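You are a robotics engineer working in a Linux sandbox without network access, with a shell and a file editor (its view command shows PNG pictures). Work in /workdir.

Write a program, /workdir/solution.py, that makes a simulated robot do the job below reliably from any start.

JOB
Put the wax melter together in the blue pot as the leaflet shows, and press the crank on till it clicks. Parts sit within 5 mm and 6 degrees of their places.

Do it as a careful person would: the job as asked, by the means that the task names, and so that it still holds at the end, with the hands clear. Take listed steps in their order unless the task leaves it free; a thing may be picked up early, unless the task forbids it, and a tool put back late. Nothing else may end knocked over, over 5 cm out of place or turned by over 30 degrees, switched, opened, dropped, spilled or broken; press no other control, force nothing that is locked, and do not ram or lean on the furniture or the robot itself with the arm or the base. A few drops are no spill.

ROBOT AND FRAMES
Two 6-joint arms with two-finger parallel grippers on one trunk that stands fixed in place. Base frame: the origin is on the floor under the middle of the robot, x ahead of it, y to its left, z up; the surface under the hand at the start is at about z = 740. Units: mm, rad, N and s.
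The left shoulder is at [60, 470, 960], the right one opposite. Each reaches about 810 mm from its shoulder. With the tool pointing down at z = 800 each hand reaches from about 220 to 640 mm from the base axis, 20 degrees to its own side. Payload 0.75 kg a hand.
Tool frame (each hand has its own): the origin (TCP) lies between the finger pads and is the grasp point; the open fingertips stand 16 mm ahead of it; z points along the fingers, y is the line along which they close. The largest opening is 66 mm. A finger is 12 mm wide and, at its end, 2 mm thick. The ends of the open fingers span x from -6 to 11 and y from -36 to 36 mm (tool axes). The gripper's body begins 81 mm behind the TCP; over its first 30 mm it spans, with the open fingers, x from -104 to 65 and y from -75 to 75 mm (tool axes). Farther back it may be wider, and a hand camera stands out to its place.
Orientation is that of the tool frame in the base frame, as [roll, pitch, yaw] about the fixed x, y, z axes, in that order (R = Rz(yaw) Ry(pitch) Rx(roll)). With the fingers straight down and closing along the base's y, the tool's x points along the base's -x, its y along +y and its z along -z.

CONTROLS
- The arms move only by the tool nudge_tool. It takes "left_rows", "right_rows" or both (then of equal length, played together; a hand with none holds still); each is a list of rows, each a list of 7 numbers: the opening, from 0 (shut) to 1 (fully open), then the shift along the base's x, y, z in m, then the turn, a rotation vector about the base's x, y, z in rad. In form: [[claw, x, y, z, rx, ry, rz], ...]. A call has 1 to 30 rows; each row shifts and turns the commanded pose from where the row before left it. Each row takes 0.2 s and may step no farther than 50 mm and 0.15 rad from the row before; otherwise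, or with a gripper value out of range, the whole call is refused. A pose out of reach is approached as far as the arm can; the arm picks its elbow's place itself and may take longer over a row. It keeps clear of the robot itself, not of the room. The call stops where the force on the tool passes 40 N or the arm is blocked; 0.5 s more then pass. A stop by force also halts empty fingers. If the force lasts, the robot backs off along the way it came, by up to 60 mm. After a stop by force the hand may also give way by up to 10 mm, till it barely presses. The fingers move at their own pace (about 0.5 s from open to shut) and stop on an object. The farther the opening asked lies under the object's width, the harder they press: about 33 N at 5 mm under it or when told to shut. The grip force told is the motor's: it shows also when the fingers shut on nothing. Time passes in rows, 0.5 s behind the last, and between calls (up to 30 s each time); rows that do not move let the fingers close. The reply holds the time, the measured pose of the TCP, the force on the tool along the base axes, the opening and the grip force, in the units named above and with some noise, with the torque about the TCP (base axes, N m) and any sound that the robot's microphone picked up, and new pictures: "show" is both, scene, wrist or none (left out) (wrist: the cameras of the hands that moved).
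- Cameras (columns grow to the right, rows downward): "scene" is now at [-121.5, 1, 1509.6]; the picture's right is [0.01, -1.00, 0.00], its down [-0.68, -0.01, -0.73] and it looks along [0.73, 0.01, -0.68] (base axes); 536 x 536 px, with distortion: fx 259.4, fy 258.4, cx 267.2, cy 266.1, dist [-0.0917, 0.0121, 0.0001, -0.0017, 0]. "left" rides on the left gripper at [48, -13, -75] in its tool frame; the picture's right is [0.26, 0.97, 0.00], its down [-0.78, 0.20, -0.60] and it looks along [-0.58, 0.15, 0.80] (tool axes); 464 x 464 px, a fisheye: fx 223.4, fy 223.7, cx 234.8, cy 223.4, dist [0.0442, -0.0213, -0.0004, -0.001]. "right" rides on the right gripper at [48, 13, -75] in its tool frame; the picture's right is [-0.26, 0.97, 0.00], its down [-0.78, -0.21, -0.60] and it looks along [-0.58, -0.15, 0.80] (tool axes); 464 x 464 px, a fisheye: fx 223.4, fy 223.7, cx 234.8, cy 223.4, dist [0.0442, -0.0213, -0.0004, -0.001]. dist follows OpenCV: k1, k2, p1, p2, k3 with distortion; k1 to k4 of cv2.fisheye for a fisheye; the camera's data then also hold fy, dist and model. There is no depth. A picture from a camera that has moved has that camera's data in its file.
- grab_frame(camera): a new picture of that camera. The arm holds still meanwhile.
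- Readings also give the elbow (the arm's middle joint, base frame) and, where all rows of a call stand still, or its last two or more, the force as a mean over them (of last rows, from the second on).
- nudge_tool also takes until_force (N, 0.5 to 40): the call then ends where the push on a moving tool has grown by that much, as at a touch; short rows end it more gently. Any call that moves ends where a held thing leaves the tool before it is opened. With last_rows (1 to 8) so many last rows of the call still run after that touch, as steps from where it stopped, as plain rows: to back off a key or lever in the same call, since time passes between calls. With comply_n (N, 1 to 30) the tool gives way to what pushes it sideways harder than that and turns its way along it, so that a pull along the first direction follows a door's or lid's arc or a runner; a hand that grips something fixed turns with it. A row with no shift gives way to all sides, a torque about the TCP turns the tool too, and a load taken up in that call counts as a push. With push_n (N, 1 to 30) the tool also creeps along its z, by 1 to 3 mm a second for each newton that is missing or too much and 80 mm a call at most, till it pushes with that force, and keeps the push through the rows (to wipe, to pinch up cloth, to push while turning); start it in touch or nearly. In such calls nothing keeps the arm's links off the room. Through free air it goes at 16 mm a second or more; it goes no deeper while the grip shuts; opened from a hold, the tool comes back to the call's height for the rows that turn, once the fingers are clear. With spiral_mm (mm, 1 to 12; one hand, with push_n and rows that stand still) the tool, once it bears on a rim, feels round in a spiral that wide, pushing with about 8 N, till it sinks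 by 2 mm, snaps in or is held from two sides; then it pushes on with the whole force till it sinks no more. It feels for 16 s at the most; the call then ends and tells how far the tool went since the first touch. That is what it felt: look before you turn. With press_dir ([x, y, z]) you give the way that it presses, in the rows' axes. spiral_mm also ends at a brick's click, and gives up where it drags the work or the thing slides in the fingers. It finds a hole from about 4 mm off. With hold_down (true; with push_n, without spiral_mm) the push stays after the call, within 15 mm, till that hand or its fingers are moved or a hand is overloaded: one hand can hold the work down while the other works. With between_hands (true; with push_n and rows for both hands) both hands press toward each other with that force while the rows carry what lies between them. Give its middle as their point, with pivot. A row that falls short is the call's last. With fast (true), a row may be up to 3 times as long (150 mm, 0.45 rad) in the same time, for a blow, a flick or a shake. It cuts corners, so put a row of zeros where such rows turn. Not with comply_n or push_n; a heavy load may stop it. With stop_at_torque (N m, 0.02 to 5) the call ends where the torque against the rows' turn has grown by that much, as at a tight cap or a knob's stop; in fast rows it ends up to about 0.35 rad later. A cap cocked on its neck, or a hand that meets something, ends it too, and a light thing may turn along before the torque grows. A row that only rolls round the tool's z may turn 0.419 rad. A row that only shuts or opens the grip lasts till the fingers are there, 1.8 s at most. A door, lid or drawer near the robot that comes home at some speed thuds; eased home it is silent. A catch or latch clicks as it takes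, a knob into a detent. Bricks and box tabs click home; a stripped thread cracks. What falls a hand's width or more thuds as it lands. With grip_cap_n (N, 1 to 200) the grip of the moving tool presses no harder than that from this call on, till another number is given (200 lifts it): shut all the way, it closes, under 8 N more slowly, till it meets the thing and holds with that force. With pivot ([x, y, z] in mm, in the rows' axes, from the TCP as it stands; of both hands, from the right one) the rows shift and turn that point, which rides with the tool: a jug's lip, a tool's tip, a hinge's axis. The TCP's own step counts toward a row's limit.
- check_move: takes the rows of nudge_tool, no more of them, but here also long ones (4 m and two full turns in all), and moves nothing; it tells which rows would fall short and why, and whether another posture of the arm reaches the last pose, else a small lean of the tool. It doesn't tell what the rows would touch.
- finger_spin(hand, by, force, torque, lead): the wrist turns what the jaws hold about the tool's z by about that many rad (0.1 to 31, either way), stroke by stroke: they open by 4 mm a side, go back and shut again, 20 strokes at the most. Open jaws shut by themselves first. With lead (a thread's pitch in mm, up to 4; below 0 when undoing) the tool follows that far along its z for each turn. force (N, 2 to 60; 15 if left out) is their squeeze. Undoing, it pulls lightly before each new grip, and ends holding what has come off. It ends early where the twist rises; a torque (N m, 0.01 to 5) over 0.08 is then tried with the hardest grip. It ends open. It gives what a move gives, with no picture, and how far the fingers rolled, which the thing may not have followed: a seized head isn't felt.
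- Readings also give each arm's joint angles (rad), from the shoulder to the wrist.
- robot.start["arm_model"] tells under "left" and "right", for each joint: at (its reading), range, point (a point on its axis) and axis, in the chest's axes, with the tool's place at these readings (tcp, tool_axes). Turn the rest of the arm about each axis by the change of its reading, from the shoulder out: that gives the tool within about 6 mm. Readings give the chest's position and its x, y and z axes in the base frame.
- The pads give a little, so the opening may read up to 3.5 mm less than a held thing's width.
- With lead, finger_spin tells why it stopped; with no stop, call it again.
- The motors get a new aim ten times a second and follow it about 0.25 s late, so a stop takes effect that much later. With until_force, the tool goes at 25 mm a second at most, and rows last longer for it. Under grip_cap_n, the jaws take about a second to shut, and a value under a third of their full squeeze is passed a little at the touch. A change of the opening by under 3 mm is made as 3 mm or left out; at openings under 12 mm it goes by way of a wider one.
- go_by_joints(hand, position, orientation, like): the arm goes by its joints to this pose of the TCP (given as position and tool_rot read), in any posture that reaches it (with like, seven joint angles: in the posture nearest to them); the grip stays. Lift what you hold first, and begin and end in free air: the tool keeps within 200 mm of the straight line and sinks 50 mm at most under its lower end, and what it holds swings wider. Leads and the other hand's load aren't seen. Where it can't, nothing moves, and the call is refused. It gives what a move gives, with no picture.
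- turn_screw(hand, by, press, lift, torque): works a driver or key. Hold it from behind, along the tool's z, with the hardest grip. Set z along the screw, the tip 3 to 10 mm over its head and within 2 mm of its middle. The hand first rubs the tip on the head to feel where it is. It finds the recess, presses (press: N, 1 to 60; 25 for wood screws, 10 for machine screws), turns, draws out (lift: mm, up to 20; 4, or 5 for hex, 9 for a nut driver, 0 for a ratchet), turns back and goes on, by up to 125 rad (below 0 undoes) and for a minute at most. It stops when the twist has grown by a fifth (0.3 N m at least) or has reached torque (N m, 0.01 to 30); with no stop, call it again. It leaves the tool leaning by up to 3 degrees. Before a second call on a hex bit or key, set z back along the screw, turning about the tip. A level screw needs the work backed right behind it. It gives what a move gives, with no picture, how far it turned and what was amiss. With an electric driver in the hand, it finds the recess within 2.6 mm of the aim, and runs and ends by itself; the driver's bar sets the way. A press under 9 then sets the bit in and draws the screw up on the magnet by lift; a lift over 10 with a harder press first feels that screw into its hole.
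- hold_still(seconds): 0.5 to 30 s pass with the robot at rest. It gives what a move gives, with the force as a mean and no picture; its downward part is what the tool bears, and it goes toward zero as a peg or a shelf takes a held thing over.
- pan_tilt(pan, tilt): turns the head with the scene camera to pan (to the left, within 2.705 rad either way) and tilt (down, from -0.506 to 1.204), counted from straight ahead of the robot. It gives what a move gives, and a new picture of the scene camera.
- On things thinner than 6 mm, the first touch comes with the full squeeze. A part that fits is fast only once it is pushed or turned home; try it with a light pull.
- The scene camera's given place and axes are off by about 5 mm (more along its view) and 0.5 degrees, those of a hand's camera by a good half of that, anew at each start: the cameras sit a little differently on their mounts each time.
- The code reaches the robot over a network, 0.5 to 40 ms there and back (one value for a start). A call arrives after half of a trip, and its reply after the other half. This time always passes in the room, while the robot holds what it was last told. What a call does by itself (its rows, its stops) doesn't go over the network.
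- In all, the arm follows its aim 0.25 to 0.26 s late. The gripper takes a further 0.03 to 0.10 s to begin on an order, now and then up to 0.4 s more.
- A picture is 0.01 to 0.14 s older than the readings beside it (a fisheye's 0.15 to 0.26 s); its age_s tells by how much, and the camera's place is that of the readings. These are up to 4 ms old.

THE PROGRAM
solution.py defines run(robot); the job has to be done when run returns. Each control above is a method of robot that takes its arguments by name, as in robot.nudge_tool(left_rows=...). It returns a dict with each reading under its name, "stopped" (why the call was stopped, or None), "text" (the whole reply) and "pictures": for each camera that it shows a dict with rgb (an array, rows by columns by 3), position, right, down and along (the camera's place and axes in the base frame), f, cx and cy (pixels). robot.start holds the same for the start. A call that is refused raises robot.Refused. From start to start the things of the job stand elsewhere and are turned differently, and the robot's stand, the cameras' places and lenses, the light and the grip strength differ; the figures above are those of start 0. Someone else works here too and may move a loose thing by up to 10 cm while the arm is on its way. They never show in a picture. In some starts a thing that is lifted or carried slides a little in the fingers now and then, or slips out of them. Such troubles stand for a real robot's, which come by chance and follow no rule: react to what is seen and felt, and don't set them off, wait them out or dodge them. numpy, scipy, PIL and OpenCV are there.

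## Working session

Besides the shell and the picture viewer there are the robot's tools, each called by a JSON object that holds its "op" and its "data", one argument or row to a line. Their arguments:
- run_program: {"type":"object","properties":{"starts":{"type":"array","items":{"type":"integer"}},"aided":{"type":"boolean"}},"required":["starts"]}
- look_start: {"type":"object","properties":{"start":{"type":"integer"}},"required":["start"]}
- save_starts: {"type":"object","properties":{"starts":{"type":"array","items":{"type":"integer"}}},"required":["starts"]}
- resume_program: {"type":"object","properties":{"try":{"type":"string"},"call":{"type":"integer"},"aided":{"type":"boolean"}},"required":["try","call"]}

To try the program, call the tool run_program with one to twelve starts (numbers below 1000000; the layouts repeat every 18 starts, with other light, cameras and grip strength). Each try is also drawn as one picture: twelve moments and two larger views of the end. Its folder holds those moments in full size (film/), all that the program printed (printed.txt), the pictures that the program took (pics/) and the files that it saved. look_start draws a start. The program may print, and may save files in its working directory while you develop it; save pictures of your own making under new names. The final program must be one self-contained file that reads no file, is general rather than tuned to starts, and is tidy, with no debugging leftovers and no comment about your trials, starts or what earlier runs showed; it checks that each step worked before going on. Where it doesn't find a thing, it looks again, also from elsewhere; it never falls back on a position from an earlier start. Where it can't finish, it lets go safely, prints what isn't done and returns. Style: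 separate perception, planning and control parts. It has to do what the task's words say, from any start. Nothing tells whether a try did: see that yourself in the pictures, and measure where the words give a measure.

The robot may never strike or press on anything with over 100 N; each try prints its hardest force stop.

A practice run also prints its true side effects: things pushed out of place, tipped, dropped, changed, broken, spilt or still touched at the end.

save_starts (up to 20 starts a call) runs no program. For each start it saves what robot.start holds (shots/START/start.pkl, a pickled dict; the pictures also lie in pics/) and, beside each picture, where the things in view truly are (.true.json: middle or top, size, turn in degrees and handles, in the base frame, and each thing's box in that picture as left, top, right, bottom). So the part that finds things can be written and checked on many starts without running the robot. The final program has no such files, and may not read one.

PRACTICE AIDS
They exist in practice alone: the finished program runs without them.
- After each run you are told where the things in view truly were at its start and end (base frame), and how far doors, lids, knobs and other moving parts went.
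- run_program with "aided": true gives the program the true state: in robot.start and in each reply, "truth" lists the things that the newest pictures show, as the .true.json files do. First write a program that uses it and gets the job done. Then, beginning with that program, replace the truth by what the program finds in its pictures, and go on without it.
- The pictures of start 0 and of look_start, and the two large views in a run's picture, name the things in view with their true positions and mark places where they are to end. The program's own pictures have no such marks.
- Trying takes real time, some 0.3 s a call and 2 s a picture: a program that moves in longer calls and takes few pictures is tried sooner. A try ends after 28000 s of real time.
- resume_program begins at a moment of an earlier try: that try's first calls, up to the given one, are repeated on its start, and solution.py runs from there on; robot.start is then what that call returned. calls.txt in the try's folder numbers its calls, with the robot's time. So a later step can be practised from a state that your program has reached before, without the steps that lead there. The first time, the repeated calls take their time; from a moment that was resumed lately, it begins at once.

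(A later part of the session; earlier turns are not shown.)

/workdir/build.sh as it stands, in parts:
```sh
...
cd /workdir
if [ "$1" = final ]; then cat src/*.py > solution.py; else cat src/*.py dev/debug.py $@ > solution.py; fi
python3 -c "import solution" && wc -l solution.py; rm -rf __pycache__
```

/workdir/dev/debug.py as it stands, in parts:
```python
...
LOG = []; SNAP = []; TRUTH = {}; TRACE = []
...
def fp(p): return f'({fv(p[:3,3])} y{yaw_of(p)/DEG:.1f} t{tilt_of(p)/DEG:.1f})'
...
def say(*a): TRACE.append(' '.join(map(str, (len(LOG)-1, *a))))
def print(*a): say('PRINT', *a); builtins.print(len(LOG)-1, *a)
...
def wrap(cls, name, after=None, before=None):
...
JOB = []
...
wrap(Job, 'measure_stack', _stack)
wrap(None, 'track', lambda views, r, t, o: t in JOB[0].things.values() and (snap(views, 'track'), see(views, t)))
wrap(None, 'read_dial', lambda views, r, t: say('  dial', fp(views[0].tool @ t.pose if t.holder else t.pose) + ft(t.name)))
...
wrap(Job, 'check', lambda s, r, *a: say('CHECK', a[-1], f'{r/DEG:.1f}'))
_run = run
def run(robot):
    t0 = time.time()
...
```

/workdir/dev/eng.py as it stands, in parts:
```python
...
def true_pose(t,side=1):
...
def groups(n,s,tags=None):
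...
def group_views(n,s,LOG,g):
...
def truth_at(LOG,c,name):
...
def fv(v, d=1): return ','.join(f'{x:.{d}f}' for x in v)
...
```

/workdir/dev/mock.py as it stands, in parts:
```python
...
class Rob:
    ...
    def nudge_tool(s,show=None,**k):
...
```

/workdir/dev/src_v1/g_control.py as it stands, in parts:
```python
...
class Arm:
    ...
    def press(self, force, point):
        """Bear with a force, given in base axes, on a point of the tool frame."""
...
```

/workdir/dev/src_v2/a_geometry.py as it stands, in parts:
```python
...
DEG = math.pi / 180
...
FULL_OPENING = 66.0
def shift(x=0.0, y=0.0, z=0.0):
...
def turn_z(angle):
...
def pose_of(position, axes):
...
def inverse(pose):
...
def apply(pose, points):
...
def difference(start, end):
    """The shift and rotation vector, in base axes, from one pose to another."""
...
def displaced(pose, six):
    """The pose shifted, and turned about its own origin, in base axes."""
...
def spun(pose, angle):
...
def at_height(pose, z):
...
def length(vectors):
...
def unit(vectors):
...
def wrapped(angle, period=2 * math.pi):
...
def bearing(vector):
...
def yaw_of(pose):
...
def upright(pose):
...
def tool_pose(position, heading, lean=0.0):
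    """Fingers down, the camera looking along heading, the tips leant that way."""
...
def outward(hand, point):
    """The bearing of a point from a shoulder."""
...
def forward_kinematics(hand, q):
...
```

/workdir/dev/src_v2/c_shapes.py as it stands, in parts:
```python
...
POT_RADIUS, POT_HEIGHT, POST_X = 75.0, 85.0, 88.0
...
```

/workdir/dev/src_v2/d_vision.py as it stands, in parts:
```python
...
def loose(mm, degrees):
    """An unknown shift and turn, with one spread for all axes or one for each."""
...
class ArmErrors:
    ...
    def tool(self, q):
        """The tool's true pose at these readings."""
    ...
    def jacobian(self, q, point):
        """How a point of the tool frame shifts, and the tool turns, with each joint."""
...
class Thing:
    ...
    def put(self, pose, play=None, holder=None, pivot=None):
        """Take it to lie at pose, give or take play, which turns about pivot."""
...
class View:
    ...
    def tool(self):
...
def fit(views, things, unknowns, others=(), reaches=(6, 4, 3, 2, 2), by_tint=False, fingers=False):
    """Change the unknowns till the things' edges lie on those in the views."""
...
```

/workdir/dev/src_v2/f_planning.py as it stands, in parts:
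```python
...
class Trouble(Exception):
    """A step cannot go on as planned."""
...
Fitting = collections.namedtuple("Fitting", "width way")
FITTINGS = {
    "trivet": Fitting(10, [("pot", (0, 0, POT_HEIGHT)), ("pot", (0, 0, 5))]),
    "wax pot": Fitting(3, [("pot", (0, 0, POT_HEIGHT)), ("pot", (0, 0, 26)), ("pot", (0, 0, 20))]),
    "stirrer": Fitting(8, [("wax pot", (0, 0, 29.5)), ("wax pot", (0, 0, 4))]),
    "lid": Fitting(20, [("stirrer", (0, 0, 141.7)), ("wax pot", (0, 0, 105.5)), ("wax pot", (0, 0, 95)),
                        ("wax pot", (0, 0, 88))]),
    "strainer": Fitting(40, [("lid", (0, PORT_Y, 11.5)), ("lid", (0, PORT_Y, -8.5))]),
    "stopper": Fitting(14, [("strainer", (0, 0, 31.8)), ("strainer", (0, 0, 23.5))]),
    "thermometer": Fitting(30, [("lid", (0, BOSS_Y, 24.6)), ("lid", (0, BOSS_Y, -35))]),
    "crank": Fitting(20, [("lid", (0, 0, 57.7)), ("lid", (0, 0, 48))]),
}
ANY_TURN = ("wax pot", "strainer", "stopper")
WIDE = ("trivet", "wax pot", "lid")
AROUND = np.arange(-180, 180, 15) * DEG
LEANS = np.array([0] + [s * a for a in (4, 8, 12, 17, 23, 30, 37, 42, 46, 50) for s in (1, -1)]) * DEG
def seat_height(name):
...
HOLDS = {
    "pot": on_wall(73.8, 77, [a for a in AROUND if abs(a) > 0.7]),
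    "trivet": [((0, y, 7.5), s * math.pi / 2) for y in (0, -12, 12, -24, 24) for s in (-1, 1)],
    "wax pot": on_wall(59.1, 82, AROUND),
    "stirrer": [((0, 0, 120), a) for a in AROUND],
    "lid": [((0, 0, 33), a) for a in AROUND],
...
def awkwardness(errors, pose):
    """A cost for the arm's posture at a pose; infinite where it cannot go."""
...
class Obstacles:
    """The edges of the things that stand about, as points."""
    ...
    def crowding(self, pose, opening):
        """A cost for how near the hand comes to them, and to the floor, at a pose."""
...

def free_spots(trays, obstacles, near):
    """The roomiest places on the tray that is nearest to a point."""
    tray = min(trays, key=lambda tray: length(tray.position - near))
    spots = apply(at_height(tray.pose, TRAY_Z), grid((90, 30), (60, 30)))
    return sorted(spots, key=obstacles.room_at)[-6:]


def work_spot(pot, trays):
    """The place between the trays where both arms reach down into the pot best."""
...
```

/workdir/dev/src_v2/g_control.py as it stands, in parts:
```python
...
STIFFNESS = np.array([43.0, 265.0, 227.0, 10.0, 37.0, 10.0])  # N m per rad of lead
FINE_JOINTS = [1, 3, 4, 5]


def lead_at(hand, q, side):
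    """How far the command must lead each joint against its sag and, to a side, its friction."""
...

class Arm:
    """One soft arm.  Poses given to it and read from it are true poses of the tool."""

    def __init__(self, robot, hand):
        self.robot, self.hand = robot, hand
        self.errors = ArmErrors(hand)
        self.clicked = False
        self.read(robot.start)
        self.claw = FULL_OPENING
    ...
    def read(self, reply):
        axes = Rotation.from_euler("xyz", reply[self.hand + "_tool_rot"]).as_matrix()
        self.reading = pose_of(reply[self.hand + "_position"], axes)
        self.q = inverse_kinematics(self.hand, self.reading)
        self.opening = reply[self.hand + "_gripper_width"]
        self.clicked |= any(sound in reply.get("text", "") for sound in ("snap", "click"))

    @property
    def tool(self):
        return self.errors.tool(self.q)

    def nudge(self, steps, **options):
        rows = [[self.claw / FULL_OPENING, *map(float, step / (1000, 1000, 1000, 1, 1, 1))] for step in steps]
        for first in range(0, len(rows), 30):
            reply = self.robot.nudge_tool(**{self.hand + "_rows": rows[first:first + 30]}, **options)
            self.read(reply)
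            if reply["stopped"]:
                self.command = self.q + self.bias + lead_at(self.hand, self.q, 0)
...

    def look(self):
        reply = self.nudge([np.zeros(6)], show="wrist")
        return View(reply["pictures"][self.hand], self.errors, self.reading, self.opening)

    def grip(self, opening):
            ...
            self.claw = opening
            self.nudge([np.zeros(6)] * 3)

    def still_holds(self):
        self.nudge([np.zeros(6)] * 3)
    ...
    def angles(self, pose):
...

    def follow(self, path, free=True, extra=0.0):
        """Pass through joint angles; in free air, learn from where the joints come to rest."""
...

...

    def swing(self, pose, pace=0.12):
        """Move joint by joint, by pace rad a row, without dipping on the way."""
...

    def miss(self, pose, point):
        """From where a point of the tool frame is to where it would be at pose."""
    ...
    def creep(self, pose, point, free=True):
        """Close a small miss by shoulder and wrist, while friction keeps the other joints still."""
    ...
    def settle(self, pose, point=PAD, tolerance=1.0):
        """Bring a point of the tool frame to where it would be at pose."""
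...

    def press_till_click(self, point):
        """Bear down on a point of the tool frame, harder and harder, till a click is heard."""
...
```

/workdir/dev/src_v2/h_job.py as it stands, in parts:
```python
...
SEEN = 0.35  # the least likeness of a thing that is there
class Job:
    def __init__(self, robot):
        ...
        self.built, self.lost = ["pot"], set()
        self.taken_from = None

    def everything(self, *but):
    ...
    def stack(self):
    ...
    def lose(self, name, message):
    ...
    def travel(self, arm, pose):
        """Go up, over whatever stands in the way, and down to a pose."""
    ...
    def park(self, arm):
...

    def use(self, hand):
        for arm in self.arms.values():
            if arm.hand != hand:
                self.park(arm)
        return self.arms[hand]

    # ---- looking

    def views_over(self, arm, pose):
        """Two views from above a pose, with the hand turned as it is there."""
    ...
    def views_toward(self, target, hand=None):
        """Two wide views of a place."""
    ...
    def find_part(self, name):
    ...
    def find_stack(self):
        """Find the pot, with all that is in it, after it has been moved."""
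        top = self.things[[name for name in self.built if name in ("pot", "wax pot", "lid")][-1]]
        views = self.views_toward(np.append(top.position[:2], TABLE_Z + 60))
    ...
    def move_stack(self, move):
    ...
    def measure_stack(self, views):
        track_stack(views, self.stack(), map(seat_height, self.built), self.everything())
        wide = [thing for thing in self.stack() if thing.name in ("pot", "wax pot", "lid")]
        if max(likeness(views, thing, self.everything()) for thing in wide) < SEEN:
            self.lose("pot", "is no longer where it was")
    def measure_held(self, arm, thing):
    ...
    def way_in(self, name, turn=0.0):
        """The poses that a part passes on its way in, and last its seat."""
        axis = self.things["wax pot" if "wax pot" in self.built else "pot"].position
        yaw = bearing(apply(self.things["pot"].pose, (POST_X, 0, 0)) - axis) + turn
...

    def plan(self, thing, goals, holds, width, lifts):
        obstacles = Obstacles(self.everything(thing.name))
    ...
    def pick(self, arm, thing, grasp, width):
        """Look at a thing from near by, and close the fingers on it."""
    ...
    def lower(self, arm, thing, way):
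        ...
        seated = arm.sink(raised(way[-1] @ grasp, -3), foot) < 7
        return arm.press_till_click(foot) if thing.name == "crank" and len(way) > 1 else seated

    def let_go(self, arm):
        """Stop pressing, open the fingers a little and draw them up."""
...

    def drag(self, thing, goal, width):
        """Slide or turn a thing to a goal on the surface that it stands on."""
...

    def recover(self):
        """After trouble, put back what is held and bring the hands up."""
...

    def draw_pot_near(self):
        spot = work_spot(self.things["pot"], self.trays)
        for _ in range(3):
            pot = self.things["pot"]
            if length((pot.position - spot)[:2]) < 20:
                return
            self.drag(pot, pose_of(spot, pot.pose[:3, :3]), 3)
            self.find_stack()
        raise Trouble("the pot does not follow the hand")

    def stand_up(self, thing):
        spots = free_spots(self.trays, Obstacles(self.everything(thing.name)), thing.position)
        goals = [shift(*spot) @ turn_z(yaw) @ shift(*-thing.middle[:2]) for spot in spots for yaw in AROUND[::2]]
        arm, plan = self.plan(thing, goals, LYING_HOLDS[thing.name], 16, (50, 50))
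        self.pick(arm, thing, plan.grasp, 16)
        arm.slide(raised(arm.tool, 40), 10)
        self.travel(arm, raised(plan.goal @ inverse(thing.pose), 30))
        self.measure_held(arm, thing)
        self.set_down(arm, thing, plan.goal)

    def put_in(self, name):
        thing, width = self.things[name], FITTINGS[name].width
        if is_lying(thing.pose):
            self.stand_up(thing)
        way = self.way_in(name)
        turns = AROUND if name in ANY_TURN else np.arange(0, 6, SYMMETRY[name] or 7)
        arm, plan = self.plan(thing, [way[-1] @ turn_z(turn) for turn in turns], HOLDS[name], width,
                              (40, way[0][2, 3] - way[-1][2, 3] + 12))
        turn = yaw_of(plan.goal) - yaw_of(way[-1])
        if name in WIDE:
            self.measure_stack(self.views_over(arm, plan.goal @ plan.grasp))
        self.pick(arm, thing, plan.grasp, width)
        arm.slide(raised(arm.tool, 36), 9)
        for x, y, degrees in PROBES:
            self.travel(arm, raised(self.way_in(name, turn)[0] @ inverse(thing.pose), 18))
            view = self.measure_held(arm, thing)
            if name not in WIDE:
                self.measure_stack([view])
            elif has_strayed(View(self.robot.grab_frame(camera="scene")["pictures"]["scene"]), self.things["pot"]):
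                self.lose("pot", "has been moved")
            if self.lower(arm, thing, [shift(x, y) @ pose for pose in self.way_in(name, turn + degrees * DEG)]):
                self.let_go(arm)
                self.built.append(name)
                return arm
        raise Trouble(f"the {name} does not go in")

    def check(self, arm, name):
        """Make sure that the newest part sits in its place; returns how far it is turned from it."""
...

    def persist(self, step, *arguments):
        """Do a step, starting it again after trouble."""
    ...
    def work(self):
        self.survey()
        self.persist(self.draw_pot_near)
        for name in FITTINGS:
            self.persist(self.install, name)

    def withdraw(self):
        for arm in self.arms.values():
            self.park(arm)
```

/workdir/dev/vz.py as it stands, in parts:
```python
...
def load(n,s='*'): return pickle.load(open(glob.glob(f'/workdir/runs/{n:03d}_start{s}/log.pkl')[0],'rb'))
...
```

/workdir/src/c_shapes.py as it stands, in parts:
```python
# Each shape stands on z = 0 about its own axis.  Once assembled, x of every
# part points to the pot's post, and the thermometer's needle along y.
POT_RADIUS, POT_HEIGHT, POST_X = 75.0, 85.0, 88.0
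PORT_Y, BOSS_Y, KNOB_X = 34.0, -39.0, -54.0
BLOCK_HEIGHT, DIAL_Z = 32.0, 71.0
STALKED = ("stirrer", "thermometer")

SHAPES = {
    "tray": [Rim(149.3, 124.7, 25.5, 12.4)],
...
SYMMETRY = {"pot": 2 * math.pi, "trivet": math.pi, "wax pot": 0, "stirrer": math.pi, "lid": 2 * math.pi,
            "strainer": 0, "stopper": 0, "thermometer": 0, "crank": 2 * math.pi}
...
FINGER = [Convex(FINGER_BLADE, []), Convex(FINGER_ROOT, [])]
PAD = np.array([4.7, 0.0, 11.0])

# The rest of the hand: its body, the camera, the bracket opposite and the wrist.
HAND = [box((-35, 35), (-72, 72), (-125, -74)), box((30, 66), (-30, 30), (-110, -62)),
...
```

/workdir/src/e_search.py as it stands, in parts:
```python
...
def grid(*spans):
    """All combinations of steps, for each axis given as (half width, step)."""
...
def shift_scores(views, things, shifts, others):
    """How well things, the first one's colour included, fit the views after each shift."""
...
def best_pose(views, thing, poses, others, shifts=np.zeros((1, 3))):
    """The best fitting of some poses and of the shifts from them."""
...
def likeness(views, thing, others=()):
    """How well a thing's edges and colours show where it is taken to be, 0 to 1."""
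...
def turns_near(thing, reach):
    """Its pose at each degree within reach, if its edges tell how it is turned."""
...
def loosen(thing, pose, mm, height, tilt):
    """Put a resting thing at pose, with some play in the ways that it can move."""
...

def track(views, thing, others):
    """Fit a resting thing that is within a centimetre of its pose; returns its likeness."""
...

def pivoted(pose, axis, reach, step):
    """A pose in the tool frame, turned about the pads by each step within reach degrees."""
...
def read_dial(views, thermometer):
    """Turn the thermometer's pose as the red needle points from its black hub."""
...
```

```bash
cd /workdir && python3 - <<'E'
def sub(path, pairs):
    s=open(path).read()
    for a,b in pairs:
        if isinstance(a,tuple):
            i=s.index(a[0]); j=s.index(a[1],i) if a[1] else len(s); s=s[:i]+b+s[j:]
        else:
            assert s.count(a)==1,(path,a,s.count(a)); s=s.replace(a,b)
    open(path,'w').write(s)
import inspect
open('dev/ed.py','w').write('''def sub(path, pairs):
    path='/workdir/'+path
    s=open(path).read()
    for a,b in pairs:
        if isinstance(a,tuple):
            i=s.index(a[0]); j=s.index(a[1],i) if a[1] else len(s); s=s[:i]+b+s[j:]
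        else:
            assert s.count(a)==1,(path,a,s.count(a)); s=s.replace(a,b)
    open(path,'w').write(s)
''')
sub('src/e_search.py',[(('def track(','def pivoted('),'''def track(views, thing, others, mm=12, degrees=9):
    """Fit a resting thing that is within so many mm and degrees of its pose; returns its likeness."""
    if mm > 3:
        thing.put(best_pose(views, thing, [thing.pose], others, grid((mm, 1.5), (mm, 1.5))))
    pose = best_pose(views, thing, turns_near(thing, degrees), others, grid(*[(min(mm, 3), 1)] * 2))
    loosen(thing, pose, 3, 0.7, 0.8 if thing.name in STALKED else 0.3)
    fit(views, [thing], [thing.play], others)
    return likeness(views, thing, others)


def track_stack(views, things, heights, others):
    """Fit things that rest on one another at known heights: as one, then those on show each by itself."""
    for thing, z in zip(things, heights):
        thing.put(at_height(upright(thing.pose @ shift(*thing.middle)) @ shift(*-thing.middle), z))
    shown = [thing for thing in things if thing.name in BULKY or thing is things[-1]]
    shifts = grid((10.5, 1.5), (10.5, 1.5))
    moved = shift(*shifts[shift_scores(views, shown, shifts, others).argmax()])
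    together, pivot = loose((3, 3, 2), (0.3, 0.3, 2)), things[0].position + (0, 0, POT_HEIGHT)
    for thing in things:
        thing.put(moved @ thing.pose, together, pivot=pivot)
    fit(views, shown, [together], others, (5, 4, 3, 2))
    for thing in things:
        play = loose((0.6, 0.6, 0.15), (0.1, 0.1, 0.3 if SYMMETRY[thing.name] else 0.01))
        thing.put(thing.pose, play, pivot=apply(thing.pose, thing.middle))
    fit(views, shown, [thing.play for thing in shown], others, (3, 2, 2))


''')])
sub('src/c_shapes.py',[('STALKED = ("stirrer", "thermometer")\n','STALKED = ("stirrer", "thermometer")\nBULKY = ("pot", "wax pot", "lid")\n')])
sub('src/f_planning.py',[(('FITTINGS = {','LEANS ='),'''FITTINGS = {
    "trivet": Fitting(10, [("pot", (0, 0, POT_HEIGHT)), ("pot", (0, 0, 5))]),
    "wax pot": Fitting(3, [("pot", (0, 0, POT_HEIGHT)), ("pot", (0, 0, 26)), ("pot", (0, 0, 20))]),
    "stirrer": Fitting(8, [("wax pot", (0, 0, 29)), ("wax pot", (0, 0, 4))]),
    "lid": Fitting(20, [("wax pot", (0, 0, z)) for z in (146, 105.5, 95, 88)]),
    "strainer": Fitting(40, [("lid", (0, PORT_Y, 11.4)), ("lid", (0, PORT_Y, -8.6))]),
    "stopper": Fitting(14, [("strainer", (0, 0, 32)), ("strainer", (0, 0, 23))]),
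    "thermometer": Fitting(30, [("lid", (0, BOSS_Y, 23.4)), ("lid", (0, BOSS_Y, -35.3))]),
    "crank": Fitting(20, [("lid", (0, 0, 58)), ("lid", (0, 0, 48))]),
}
ANY_TURN = ("wax pot", "strainer", "stopper")
WIDE = ("trivet", "wax pot", "lid")
AROUND = np.arange(-180, 180, 22.5) * DEG
'''),
])
E
cd dev; cat > t5.py <<'E'
# re-run track_stack + check on logged views, chained
from eng import *
ORDER=['pot']+list(FITTINGS)
for a in sys.argv[1:]:
    n,s,last=a.split(':'); n=int(n); LOG,gs=groups(n,s,['stack']); mine={}
    for g in gs:
        if g[-1][1]>int(last): break
        V,T=group_views(n,s,LOG,g); D={t.name:t for t in T}; pot=D['pot']
        S=[D[k] for k in ORDER if not D[k].holder and length((D[k].position-pot.position)[:2])<50]
        if max(likeness(V,t,T) for t in S)<.3: continue
        new=None
        for t in S:
            if t.name in mine and length(mine[t.name][:3,3]-t.position)<9: t.put(mine[t.name])
            elif t is not pot:
                b,p=FITTINGS[t.name].way[-1]; t.put(shift(*apply(D[b].pose,p))@turn_z(yaw_of(pot.pose))); new=t
        track_stack(V,S,[seat_height(t.name) for t in S],T)
        if new: track(V,new,T,1,20)
        mine={t.name:t.pose for t in S}
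        if S[-1].name=='thermometer' and len(V)==2: read_dial(V,D['thermometer'])
        ref=D['lid'] if D['lid'] in S else D['wax pot'] if D['wax pot'] in S else pot
        top={'pot':85,'wax pot':95,'stirrer':142,'lid':11,'thermometer':70}
        err=lambda t,p=None: apply(t.pose,p or (0,0,top.get(t.name,10)))-apply(true_pose(truth_at(LOG,V[-1].call,t.name)),p or (0,0,top.get(t.name,10)))
        ye=lambda t: wrapped(yaw_of(t.pose)/DEG-truth_at(LOG,V[-1].call,t.name)['yaw']-90,180)
        if V[-1].call>120: print(s,V[-1].call,V[0].hand[0]+str(len(V)),'off',fv(err(ref),0),'post',fv((err(pot,(88,0,125))-err(ref))[:2],0),'|',' | '.join(f"{t.name[:4]}{'*'*(t is new)} {likeness(V,t,T)*100:.0f}"+(f" {fv((err(t)-err(ref)),0)}" if t is not ref else '')+('' if t.name in ANY_TURN else f" y{ye(t):.1f}") for t in S if t is S[-1] or t.name in('pot','lid')))
E
python3 t5.py 8:1:450 8:3:430 8:10:420
```

```text
1 148 l2 off 0,2,1 post -1,0 | pot 57 -0,1,-0 y-0.2 | wax * 74
1 163 r1 off -0,0,1 post 1,1 | pot 57 1,1,-0 y0.5 | wax  66
1 177 r2 off -0,1,1 post 1,1 | pot 57 1,0,-0 y0.2 | stir* 74 0,-1,0 y1.0
1 181 r2 off 0,1,1 post 1,1 | pot 54 1,0,-0 y0.2 | stir 74 0,-0,-0 y1.0
1 258 r2 off -0,0,2 post 2,0 | pot 48 2,1,1 y-0.4 | lid* 75 y1.0
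1 263 l2 off -1,3,1 post 0,1 | pot 55 0,1,-0 y-0.3 | lid 81 y0.3
1 285 r2 off 0,1,2 post 1,1 | pot 52 1,0,-0 y0.7 | lid 75 y1.2
1 289 r2 off -0,1,2 post 2,1 | pot 58 1,0,-0 y0.4 | lid 76 y0.8
1 293 r2 off -0,1,1 post 2,1 | pot 58 1,0,-0 y0.2 | lid 75 y0.7
1 323 r2 off 0,0,1 post 1,1 | pot 57 1,1,-1 y0.2 | lid 72 y0.6
1 340 l1 off 0,2,0 post 0,1 | pot 58 -0,-0,-0 y0.3 | lid 80 y0.8
1 354 l2 off 0,3,1 post -1,-1 | pot 58 -1,-1,-0 y0.1 | lid 85 y-0.0 | stra* 76 -1,-0,-0
1 369 l1 off 0,3,1 post -1,-1 | pot 56 -1,-1,-0 y0.2 | lid 80 y-0.1 | stra 69 -1,-0,0
1 381 l2 off 0,3,1 post -1,-1 | pot 57 -1,-1,-0 y0.1 | lid 85 y-0.3 | stop* 76 -0,-1,-1
1 396 r1 off 0,0,2 post -1,-0 | pot 46 -1,-1,-0 y0.8 | lid 58 y0.5 | stop 61 0,0,-2
1 413 r2 off 0,0,2 post -0,1 | pot 46 -2,-1,-0 y1.4 | lid 70 y0.4 | ther* 68 1,-1,-1 y0.8
1 427 r1 off -0,0,1 post 0,1 | pot 56 -1,-0,-0 y1.2 | lid 68 y0.6 | ther 68 1,-1,-1 y-2.9
1 443 r2 off -0,0,2 post 1,1 | pot 52 0,0,-0 y1.0 | lid 70 y0.5 | cran* 74 1,-0,1 y0.6
1 448 l2 off -1,3,1 post -0,0 | pot 55 -0,0,-0 y0.0 | lid 75 y-0.4 | cran 69 0,-0,0 y-0.3
3 155 l2 off 3,-6,1 post 0,1 | pot 58 0,1,-1 y-0.3 | wax * 73
3 170 r1 off 4,-4,0 post 1,2 | pot 61 0,1,0 y-1.0 | wax  75
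3 186 r2 off 4,-4,0 post 0,2 | pot 58 0,1,-0 y-0.8 | stir* 80 -0,1,0 y-1.4
3 190 r2 off 4,-4,-0 post 1,2 | pot 55 -0,1,-0 y-0.9 | stir 75 -0,1,0 y-1.4
3 239 r2 off 4,-3,0 post 1,2 | pot 54 0,1,-0 y-1.2 | lid* 85 y-1.2
3 254 l1 off 3,-5,1 post 0,1 | pot 47 -0,0,0 y-0.5 | lid 85 y-0.7
3 269 l2 off 3,-5,1 post 0,1 | pot 55 -0,0,-0 y-0.5 | lid 86 y-0.6 | stra* 76 0,-0,-0
3 309 l1 off 3,-5,1 post 0,1 | pot 55 0,0,-0 y-0.4 | lid 85 y-0.5 | stra 75 1,-0,0
3 327 l2 off 3,-5,1 post 0,1 | pot 53 -0,0,-0 y-0.6 | lid 83 y-0.5 | stop* 79 -0,-0,-2
3 342 r1 off 4,-3,0 post 1,2 | pot 53 -0,1,-0 y-0.9 | lid 82 y-1.1 | stop 53 -0,0,-3
3 370 r2 off 4,-3,0 post 0,2 | pot 62 -1,-0,0 y-1.0 | lid 85 y-0.8 | ther* 66 1,0,-0 y-0.8
3 407 r1 off 4,-3,-0 post -0,1 | pot 50 -1,0,-0 y-0.9 | lid 75 y-0.7 | ther 55 1,-0,-0 y1.4
3 425 r2 off 4,-3,-1 post -0,1 | pot 55 -1,0,-0 y-1.2 | lid 84 y-1.3 | cran* 76 -0,1,1 y-1.3
10 158 l2 off 4,-1,0 post 0,-1 | pot 63 0,-1,-0 y0.4 | wax * 76
10 173 r1 off 3,0,0 post -0,-0 | pot 61 -0,-0,-0 y-0.2 | wax  73
10 187 r2 off 4,0,0 post -1,0 | pot 60 -0,-0,-0 y-0.4 | stir* 73 -0,0,-0 y-0.6
10 191 r2 off 4,0,0 post -1,-0 | pot 58 -0,-1,-0 y-0.6 | stir 70 -0,-0,0 y-0.4
10 278 r2 off 4,0,-0 post -1,-0 | pot 56 -0,-1,-0 y-0.6 | stir 71 -0,-0,0 y-0.3
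10 323 r2 off 4,-0,0 post -1,2 | pot 50 1,-0,-0 y-1.8 | lid* 84 y-0.2
10 338 l1 off 4,-2,-0 post 0,-1 | pot 55 1,-1,0 y-0.6 | lid 84 y0.8
10 351 l2 off 4,-1,-0 post -0,-1 | pot 55 -0,-1,0 y-0.5 | lid 81 y0.6 | stra* 82 -0,-0,-0
10 366 l1 off 4,-1,-0 post -0,-1 | pot 58 -0,-1,0 y-0.3 | lid 85 y0.5 | stra 76 -0,-0,0
10 381 l2 off 4,-1,-0 post -0,-1 | pot 62 -1,-1,0 y0.2 | lid 85 y0.6 | stop* 78 -1,0,-1
10 397 r1 off 4,-0,0 post -1,-0 | pot 47 -1,-1,0 y-0.6 | lid 73 y-0.3 | stop 55 -1,-0,-0
10 413 r2 off 3,1,0 post -0,-1 | pot 52 1,-2,0 y-0.9 | lid 80 y-0.3 | ther* 61 1,-1,-0 y-0.6
10 418 l2 off 3,-2,-0 post 1,-2 | pot 55 1,-2,-0 y-0.2 | lid 81 y0.8 | ther 66 0,-1,-0 y0.1
```

```bash
cd /workdir/dev && python3 - <<'E'
from ed import sub
sub('src/g_control.py',[
('class Arm:','''def play(moves, **options):
    """Have one arm, or both at once, make its steps and come to rest; returns the last reply."""
    count = 1 + max(map(len, moves.values()))
    rows = {arm.hand + "_rows": [[arm.claw / FULL_OPENING, *map(float, step / (1000, 1000, 1000, 1, 1, 1))]
                                 for step in steps + [STILL] * (count - len(steps))]
            for arm, steps in moves.items()}
    for first in range(0, count, 30):
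        reply = next(iter(moves)).robot.nudge_tool(**{k: v[first:first + 30] for k, v in rows.items()}, **options)
        for arm in moves:
            arm.read(reply)
        if reply["stopped"]:
            raise Trouble(f"a move was stopped: {reply['stopped']}")
    return reply


class Arm:'''),
('FINE_JOINTS = [1, 3, 4, 5]\n','FINE_JOINTS = [1, 3, 4, 5]\nSTILL = np.zeros(6)\n'),
('''for sound in ("snap", "click"))
''','''for sound in ("snap", "click"))
        if reply.get("stopped"):
            self.command = self.q + self.bias + lead_at(self.hand, self.q, 0)
'''),
(('    def nudge(','    def look('),''),
('reply = self.nudge([np.zeros(6)], show="wrist")','reply = play({self: []}, show="wrist")'),
('''            self.nudge([np.zeros(6)] * 3)

''','''            play({self: [STILL] * 2})

'''),
('''        self.nudge([np.zeros(6)] * 3)
        return''','''        play({self: [STILL] * 2})
        return'''),
(('    def follow(','    def swing('),'''    def steps_along(self, path, extra=0.0):
        """The steps of the command that lead through joint angles, and the way that each joint last turns."""
        steps, last, side = [], self.q, np.zeros(6)
        for q in path:
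            side = np.clip(side + (q - last) / 0.003, -1, 1)
            command = q + self.bias + lead_at(self.hand, q, side) + extra
            step = difference(*(forward_kinematics(self.hand, c) for c in (self.command, command)))
            count = int(max(length(step[:3]) / 48, length(step[3:]) / 0.145)) + 1
            steps += [step / count] * count
            last, self.command = q, command
        return steps, side

    def follow(self, path, free=True, extra=0.0):
        """Pass through joint angles; in free air, learn from where the joints come to rest."""
        steps, side = self.steps_along(path, extra)
        play({self: steps})
        if free:
            error = (path[-1] - self.q) * (abs(side) == 1)
            self.bias = np.clip(self.bias + 0.8 * error - 0.55 * np.clip(error, -0.007, 0.007), -0.08, 0.08)

    def line(self, start, end, pace):
        """Joint angles along a straight line, about pace mm apart."""
        way = difference(start, end)
        count = int(max(length(way[:3]), 200 * length(way[3:])) / pace) + 1
        return [self.angles(displaced(start, way * (k + 1) / count)) for k in range(count)]

    def slide(self, pose, pace=15.0, free=True):
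        """Move in a straight line, by pace mm a row."""
        self.follow(self.line(self.tool, pose, pace), free)

'''),
(('    def press_till_click(',None),'''    def press(self, point, most):
        """Bear down on a point of the tool frame, harder and harder up to so many N; tells whether it clicked."""
        q = self.q
        for force in (10, 16, 22, 27, 32, 36):
            if force <= most and not self.clicked:
                torques = -force * self.errors.jacobian(self.q, point)[2] / 1000
                self.follow([q], False, torques / STIFFNESS + (0, 0.012, 0.007, 0, 0, 0))
        return self.clicked


def shove(starts, way):
    """Move both hands by the same way from their poses, each making up for what it lags behind."""
    count = int(length(way) / 20) + 1
    aims, lags = {arm: arm.tool for arm in starts}, dict.fromkeys(starts, np.zeros(3))
    for share in [*np.linspace(0, 1, count + 1), 1]:
        goals = {arm: shift(*share * way) @ pose for arm, pose in starts.items()}
        last, aims = aims, {arm: shift(*lags[arm]) @ goals[arm] for arm in starts}
        play({arm: arm.steps_along(arm.line(last[arm], aims[arm], 5))[0] for arm in starts})
        lags = {arm: 0.6 * (lags[arm] + arm.miss(goals[arm], PAD)) for arm in starts}
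'''),
])
sub('src/f_planning.py',[
('def free_spots(','''def plan_shove(errors, pot, way, with_pot, without_pot):
    """A pose from which shut fingers can push the pot, as nearly straight from the shoulder as may be."""
    options = []
    for aside, z, lean, flip in itertools.product(range(-24, 25, 4), (28, 42, 56, 70), (25, 35, 45), (0, 1)):
        heading = outward(errors.hand, pot.position + way / 2) + aside * DEG
        pose = (shift(*pot.position) @ turn_z(heading) @ shift(-POT_RADIUS - SHOVE_GAP - 4, 0, z - 3)
                @ tool_pose((0, 0, 0), 0, lean * DEG) @ turn_z(flip * math.pi) @ shift(*-FINGERTIP))
        cost = (aside / 10) ** 2 + z / 70 + with_pot.crowding(pose, 0) + without_pot.crowding(shift(*way / 2) @ pose, 0)
        options.append((cost + max(awkwardness(errors, p) for p in (pose, shift(*way) @ pose)), pose))
    cost, pose = min(options, key=lambda option: option[0])
    if cost > 20:
        raise Trouble(f"the {errors.hand} hand cannot get behind the pot")
    return pose


def free_spots('''),
('AROUND = ','SHOVE_GAP = 5.0\nAROUND = '),
])
sub('src/c_shapes.py',[('PAD = np.array([4.7, 0.0, 11.0])\n','PAD = np.array([4.7, 0.0, 11.0])\nFINGERTIP = np.array([4.7, 0.0, 16.0])\n')])
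E
cd ..; grep -n "stopped\|Stopped" runs/*/trace.txt runs/*/printed.txt | cut -c1-220 | head; python3 - <<'E'
import pickle
s=pickle.load(open('/workdir/shots/0/start.pkl','rb'))
print([ (j['range']) for j in s['arm_model']['left']['joints']] if 'joints' in s['arm_model']['left'] else s['arm_model']['left'])
E
```

```text
runs/008_start1/trace.txt:599:516 PRINT Stopped, as the pot is no longer where it was. Not put in: nothing
runs/008_start10/trace.txt:535:480 PRINT Stopped, as the thermometer has turned. Not put in: crank
runs/008_start3/trace.txt:457:429 PRINT Stopped, as no arm can move the crank to its place. Not put in: crank
runs/002_start7/printed.txt:23:['stopped', 'text', 'clock', 'left_position', 'left_tool_rot', 'left_ft_force', 'left_torque', 'left_gripper_width', 'left_gripper_force', 'left_joint angles', 'left_elbow', 'right_position
runs/002_start7/printed.txt:26:['stopped', 'text', 'taken', 'truth', 'pictures']
runs/008_start1/printed.txt:10:516 Stopped, as the pot is no longer where it was. Not put in: nothing
runs/008_start10/printed.txt:13:480 Stopped, as the thermometer has turned. Not put in: crank
runs/008_start3/printed.txt:9:429 Stopped, as no arm can move the crank to its place. Not put in: crank
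{'at': [1.054, 0.26913, 0.0, 1.23953, 0.00157, 1.65649, 1.04912], 'range': [[-3.05433, 3.05433], [-1.81514, 1.22173], [0.0, 0.0], [0.03491, 3.10669], [-3.05433, 3.05433], [-1.8326, 2.19911], [-3.05433, 3.05433]], 'point': [[60.0, 470.0, -48.1], [60.0, 470.0, 0.0], [60.0, 470.0, 0.0], [127.8, 350.8, 273.4], [226.4, 177.2, 285.8], [275.7, 90.5, 292.0], [274.4, 92.5, 187.3]], 'axis': [[0.0, 0.0, -1.0], [0.8694, 0.4942, 0.0], [0.0, 0.0, 0.0], [0.8694, 0.4942, 0.0], [-0.4932, 0.8677, -0.0622], [0.8694, 0.4941, -0.0016], [0.013, -0.0197, 0.9997]], 'slides': [False, False, False, False, False, False, False], 'tcp': [273.2, 94.4, 92.3], 'tool_axes': [[-0.9999, 0.0039, 0.0123], [0.0042, 0.9998, 0.0196], [-0.0122, 0.0197, -0.9997]]}
```

```bash
cd /workdir/dev && python3 - <<'E'
from ed import sub
sub('src/h_job.py',[
('''        self.taken_from = None
''','''        self.active = self.taken_from = self.home = None
'''),
('''        return self.arms[hand]

''','''        self.active = self.arms[hand]
        return self.active

'''),
('if name in ("pot", "wax pot", "lid")][-1]]','if name in BULKY][-1]]'),
('''        wide = [thing for thing in self.stack() if thing.name in ("pot", "wax pot", "lid")]
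        if max(likeness(views, thing, self.everything()) for thing in wide) < SEEN:''',
'''        if max(likeness(views, thing, self.everything()) for thing in self.stack() if thing.name in BULKY) < SEEN:'''),
(('        axis = self.things["wax pot" if','    def plan('),'''        pot = self.things["pot"].pose
        yaw = yaw_of(pot)
        if name == "lid":
            yaw = bearing(apply(pot, (POST_X, 0, 120)) - apply(self.things["wax pot"].pose, (0, 0, 95)))
        elif name == "thermometer":
            yaw += wrapped(yaw_of(self.things["lid"].pose) - yaw) / 2
        return [shift(*apply(self.things[base].pose, point)) @ turn_z(yaw + turn) for base, point in FITTINGS[name].way]

    def twist(self, name, pose):
        """How far a part at a pose is turned from its place."""
        if name in ANY_TURN:
            return 0.0
        return wrapped(yaw_of(pose) - yaw_of(self.way_in(name)[-1]), SYMMETRY[name] or 2 * math.pi)

'''),
('''        return arm.press_till_click(foot) if thing.name == "crank" and len(way) > 1 else seated
''','''        if len(way) > 1 and thing.name == "crank":
            return arm.press(foot, 36)
        if len(way) > 1 and thing.name == "stopper":
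            arm.press(foot, 22)
        return seated
'''),
(('    def drag(','    def recover('),''),
(('    def draw_pot_near(','    def stand_up('),'''    def draw_pot_near(self):
        pot = self.things["pot"]
        spot = work_spot(pot, self.trays)
        for _ in range(3):
            if length((pot.position - spot)[:2]) < 22:
                return
            arm, plan = self.plan(pot, [pose_of(spot, pot.pose[:3, :3])], HOLDS["pot"], 3, (30, 30))
            self.pick(arm, pot, plan.grasp, 3)
            if self.home is None:
                self.home = self.taken_from[:3, 3]
            pose = shift(*(spot - self.taken_from[:3, 3])[:2], 2) @ arm.tool
            arm.slide(pose, 10, free=False)
            arm.slide(shift(*arm.miss(pose, PAD)[:2]) @ pose, 30, free=False)
            self.let_go(arm)
            self.find_stack()
        raise Trouble("the pot does not follow the hand")

    def return_pot(self):
        """Slide the pot back, between both hands, to where it stood."""
        pot = self.things["pot"]
        for _ in range(3):
            way = (self.home - pot.position) * (1, 1, 0)
            if length(way) < 25 or way[0] < 10:
                return
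            obstacles = Obstacles(self.everything()), Obstacles(self.everything(*self.built))
            poses = {arm: plan_shove(arm.errors, pot, way, *obstacles) for arm in self.arms.values()}
            self.withdraw()
            for arm, pose in poses.items():
                self.travel(arm, pose @ shift(z=-110))
                arm.grip(0)
                arm.slide(pose @ shift(z=-25), 10)
                arm.settle(pose, PAD, 1.5)
            shove(poses, way + 2 * SHOVE_GAP * unit(way))
            for arm in poses:
                arm.follow([arm.q])
                arm.slide(shift(*-SHOVE_GAP * unit(arm.tool[:2, 2])) @ arm.tool @ shift(z=-110), 10)
            self.move_stack(shift(*way))
            self.find_stack()

'''),
('''                self.built.append(name)
                return arm
''','''                self.built.append(name)
                return
'''),
(('    def check(','    def persist('),'''    def check(self, name):
        """Make sure that a part sits in its place; returns how far it is turned from it."""
        thing, arm = self.things[name], self.active
        thing.put(shift(*self.way_in(name)[-1][:3, 3]) @ turn_z(yaw_of(thing.pose)))
        for look in (lambda: self.views_over(arm, pose_of(thing.position, arm.tool[:3, :3])),
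                     lambda: self.views_toward(apply(thing.pose, thing.middle), arm.hand)):
            views = look()
            self.measure_stack(views)
            score = track(views, thing, self.everything(), 1, 20)
            if score > 0.8 * SEEN and length(thing.position - self.way_in(name)[-1][:3, 3]) < 5:
                if name == "thermometer":
                    read_dial(views, thing)
                return self.twist(name, thing.pose)
        self.built.remove(name)
        self.lose(name, "does not sit in its place")

    def untwist(self, name):
        """Take hold of a part in its seat and turn it the right way."""
        thing, width = self.things[name], FITTINGS[name].width
        arm, plan = self.plan(thing, [spun(thing.pose, -self.twist(name, thing.pose))], HOLDS[name], width, (30, 30))
        self.pick(arm, thing, plan.grasp, width)
        self.measure_held(arm, thing)
        for _ in range(2):
            pose = arm.tool @ thing.pose
            arm.creep(spun(pose, -self.twist(name, pose)) @ inverse(thing.pose), PAD, free=False)
        self.let_go(arm)

    def install(self, name):
        if name not in self.built:
            if name == "trivet":
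                self.draw_pot_near()
            if name in self.lost:
                self.find_part(name)
            self.put_in(name)
        for _ in range(3):
            if abs(self.check(name)) < 2.5 * DEG or name == "lid":
                return
            self.untwist(name)

'''),
('''        self.persist(self.draw_pot_near)
        for name in FITTINGS:
            self.persist(self.install, name)
''','''        for name in FITTINGS:
            self.persist(self.install, name)
        if self.home is not None:
            self.persist(self.return_pot)
'''),
('''        for arm in self.arms.values():
            self.park(arm)
        for pan''','''        self.withdraw()
        for pan'''),
('''
    def withdraw(self):
        for arm in self.arms.values():
            self.park(arm)
''',''),
('''    def use(self''','''    def withdraw(self):
        for arm in self.arms.values():
            self.park(arm)

    def use(self'''),
])
sub('dev/debug.py',[
("lambda views, r, t, o: t in JOB[0]","lambda views, r, t, o, *a: t in JOB[0]"),
("_run = run\n","""wrap(None, 'plan_shove', lambda e, r, pot, way, *a: say('SHOVE', e.hand, fp(r), 'q', fv(e.angles(r), 2), 'way', fv(way)))
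def _play(moves, r, **k):
    if len(moves) > 1: say('   both', *[f"{a.hand[0]} {fv(apply(a.tool, FINGERTIP))} F {fv(r[a.hand+'_ft_force'],0)}" for a in moves])
wrap(None, 'play', _play)
_run = run
"""),
])
E
sed -i 's/^Job.find_stack=.*/Job.find_stack=lambda s: s.views_toward(s.things["pot"].position+(0,0,60))\nps=G["plan_shove"]\ndef plan_shove(e,pot,way,A,B):\n    r=ps(e,pot,way,A,B); tip=apply(r,FINGERTIP); OUT.append(f"S{e.hand[0]} z{tip[2]-737:.0f} l{180-tilt_of(r)\/DEG:.0f} a{wrapped(bearing(r[:2,2])-outward(e.hand,pot.position+way\/2))\/DEG:.0f} c{A.crowding(r,0):.1f} q{e.angles(r)[5]:.1f}"); return r\nG["plan_shove"]=plan_shove/' mock.py; (python3 mock.py 0 1 2 3 4 5 6 7 8 > /tmp/a.txt 2>&1 &  python3 mock.py 9 10 11 12 13 14 15 16 17 > /tmp/b.txt 2>&1; wait); cat /tmp/a.txt /tmp/b.txt | cut -c1-330
```

```text
Traceback (most recent call last):
  File "/workdir/dev/mock.py", line 54, in <module>
    try: j.work(); j.withdraw()
         ~~~~~~^^
  File "/workdir/src/h_job.py", line 415, in work
    self.persist(self.return_pot)
    ~~~~~~~~~~~~^^^^^^^^^^^^^^^^^
  File "/workdir/src/h_job.py", line 403, in persist
    return step(*arguments)
  File "/workdir/src/h_job.py", line 304, in return_pot
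    way = (self.home - pot.position) * (1, 1, 0)
           ~~~~~~~~~~^~~~~~~~~~~~~~
ValueError: operands could not be broadcast together with shapes (4,4) (3,) 
Traceback (most recent call last):
  File "/workdir/dev/mock.py", line 54, in <module>
    try: j.work(); j.withdraw()
         ~~~~~~^^
  File "/workdir/src/h_job.py", line 415, in work
    self.persist(self.return_pot)
    ~~~~~~~~~~~~^^^^^^^^^^^^^^^^^
  File "/workdir/src/h_job.py", line 403, in persist
    return step(*arguments)
  File "/workdir/src/h_job.py", line 304, in return_pot
    way = (self.home - pot.position) * (1, 1, 0)
           ~~~~~~~~~~^~~~~~~~~~~~~~
ValueError: operands could not be broadcast together with shapes (4,4) (3,) 
```

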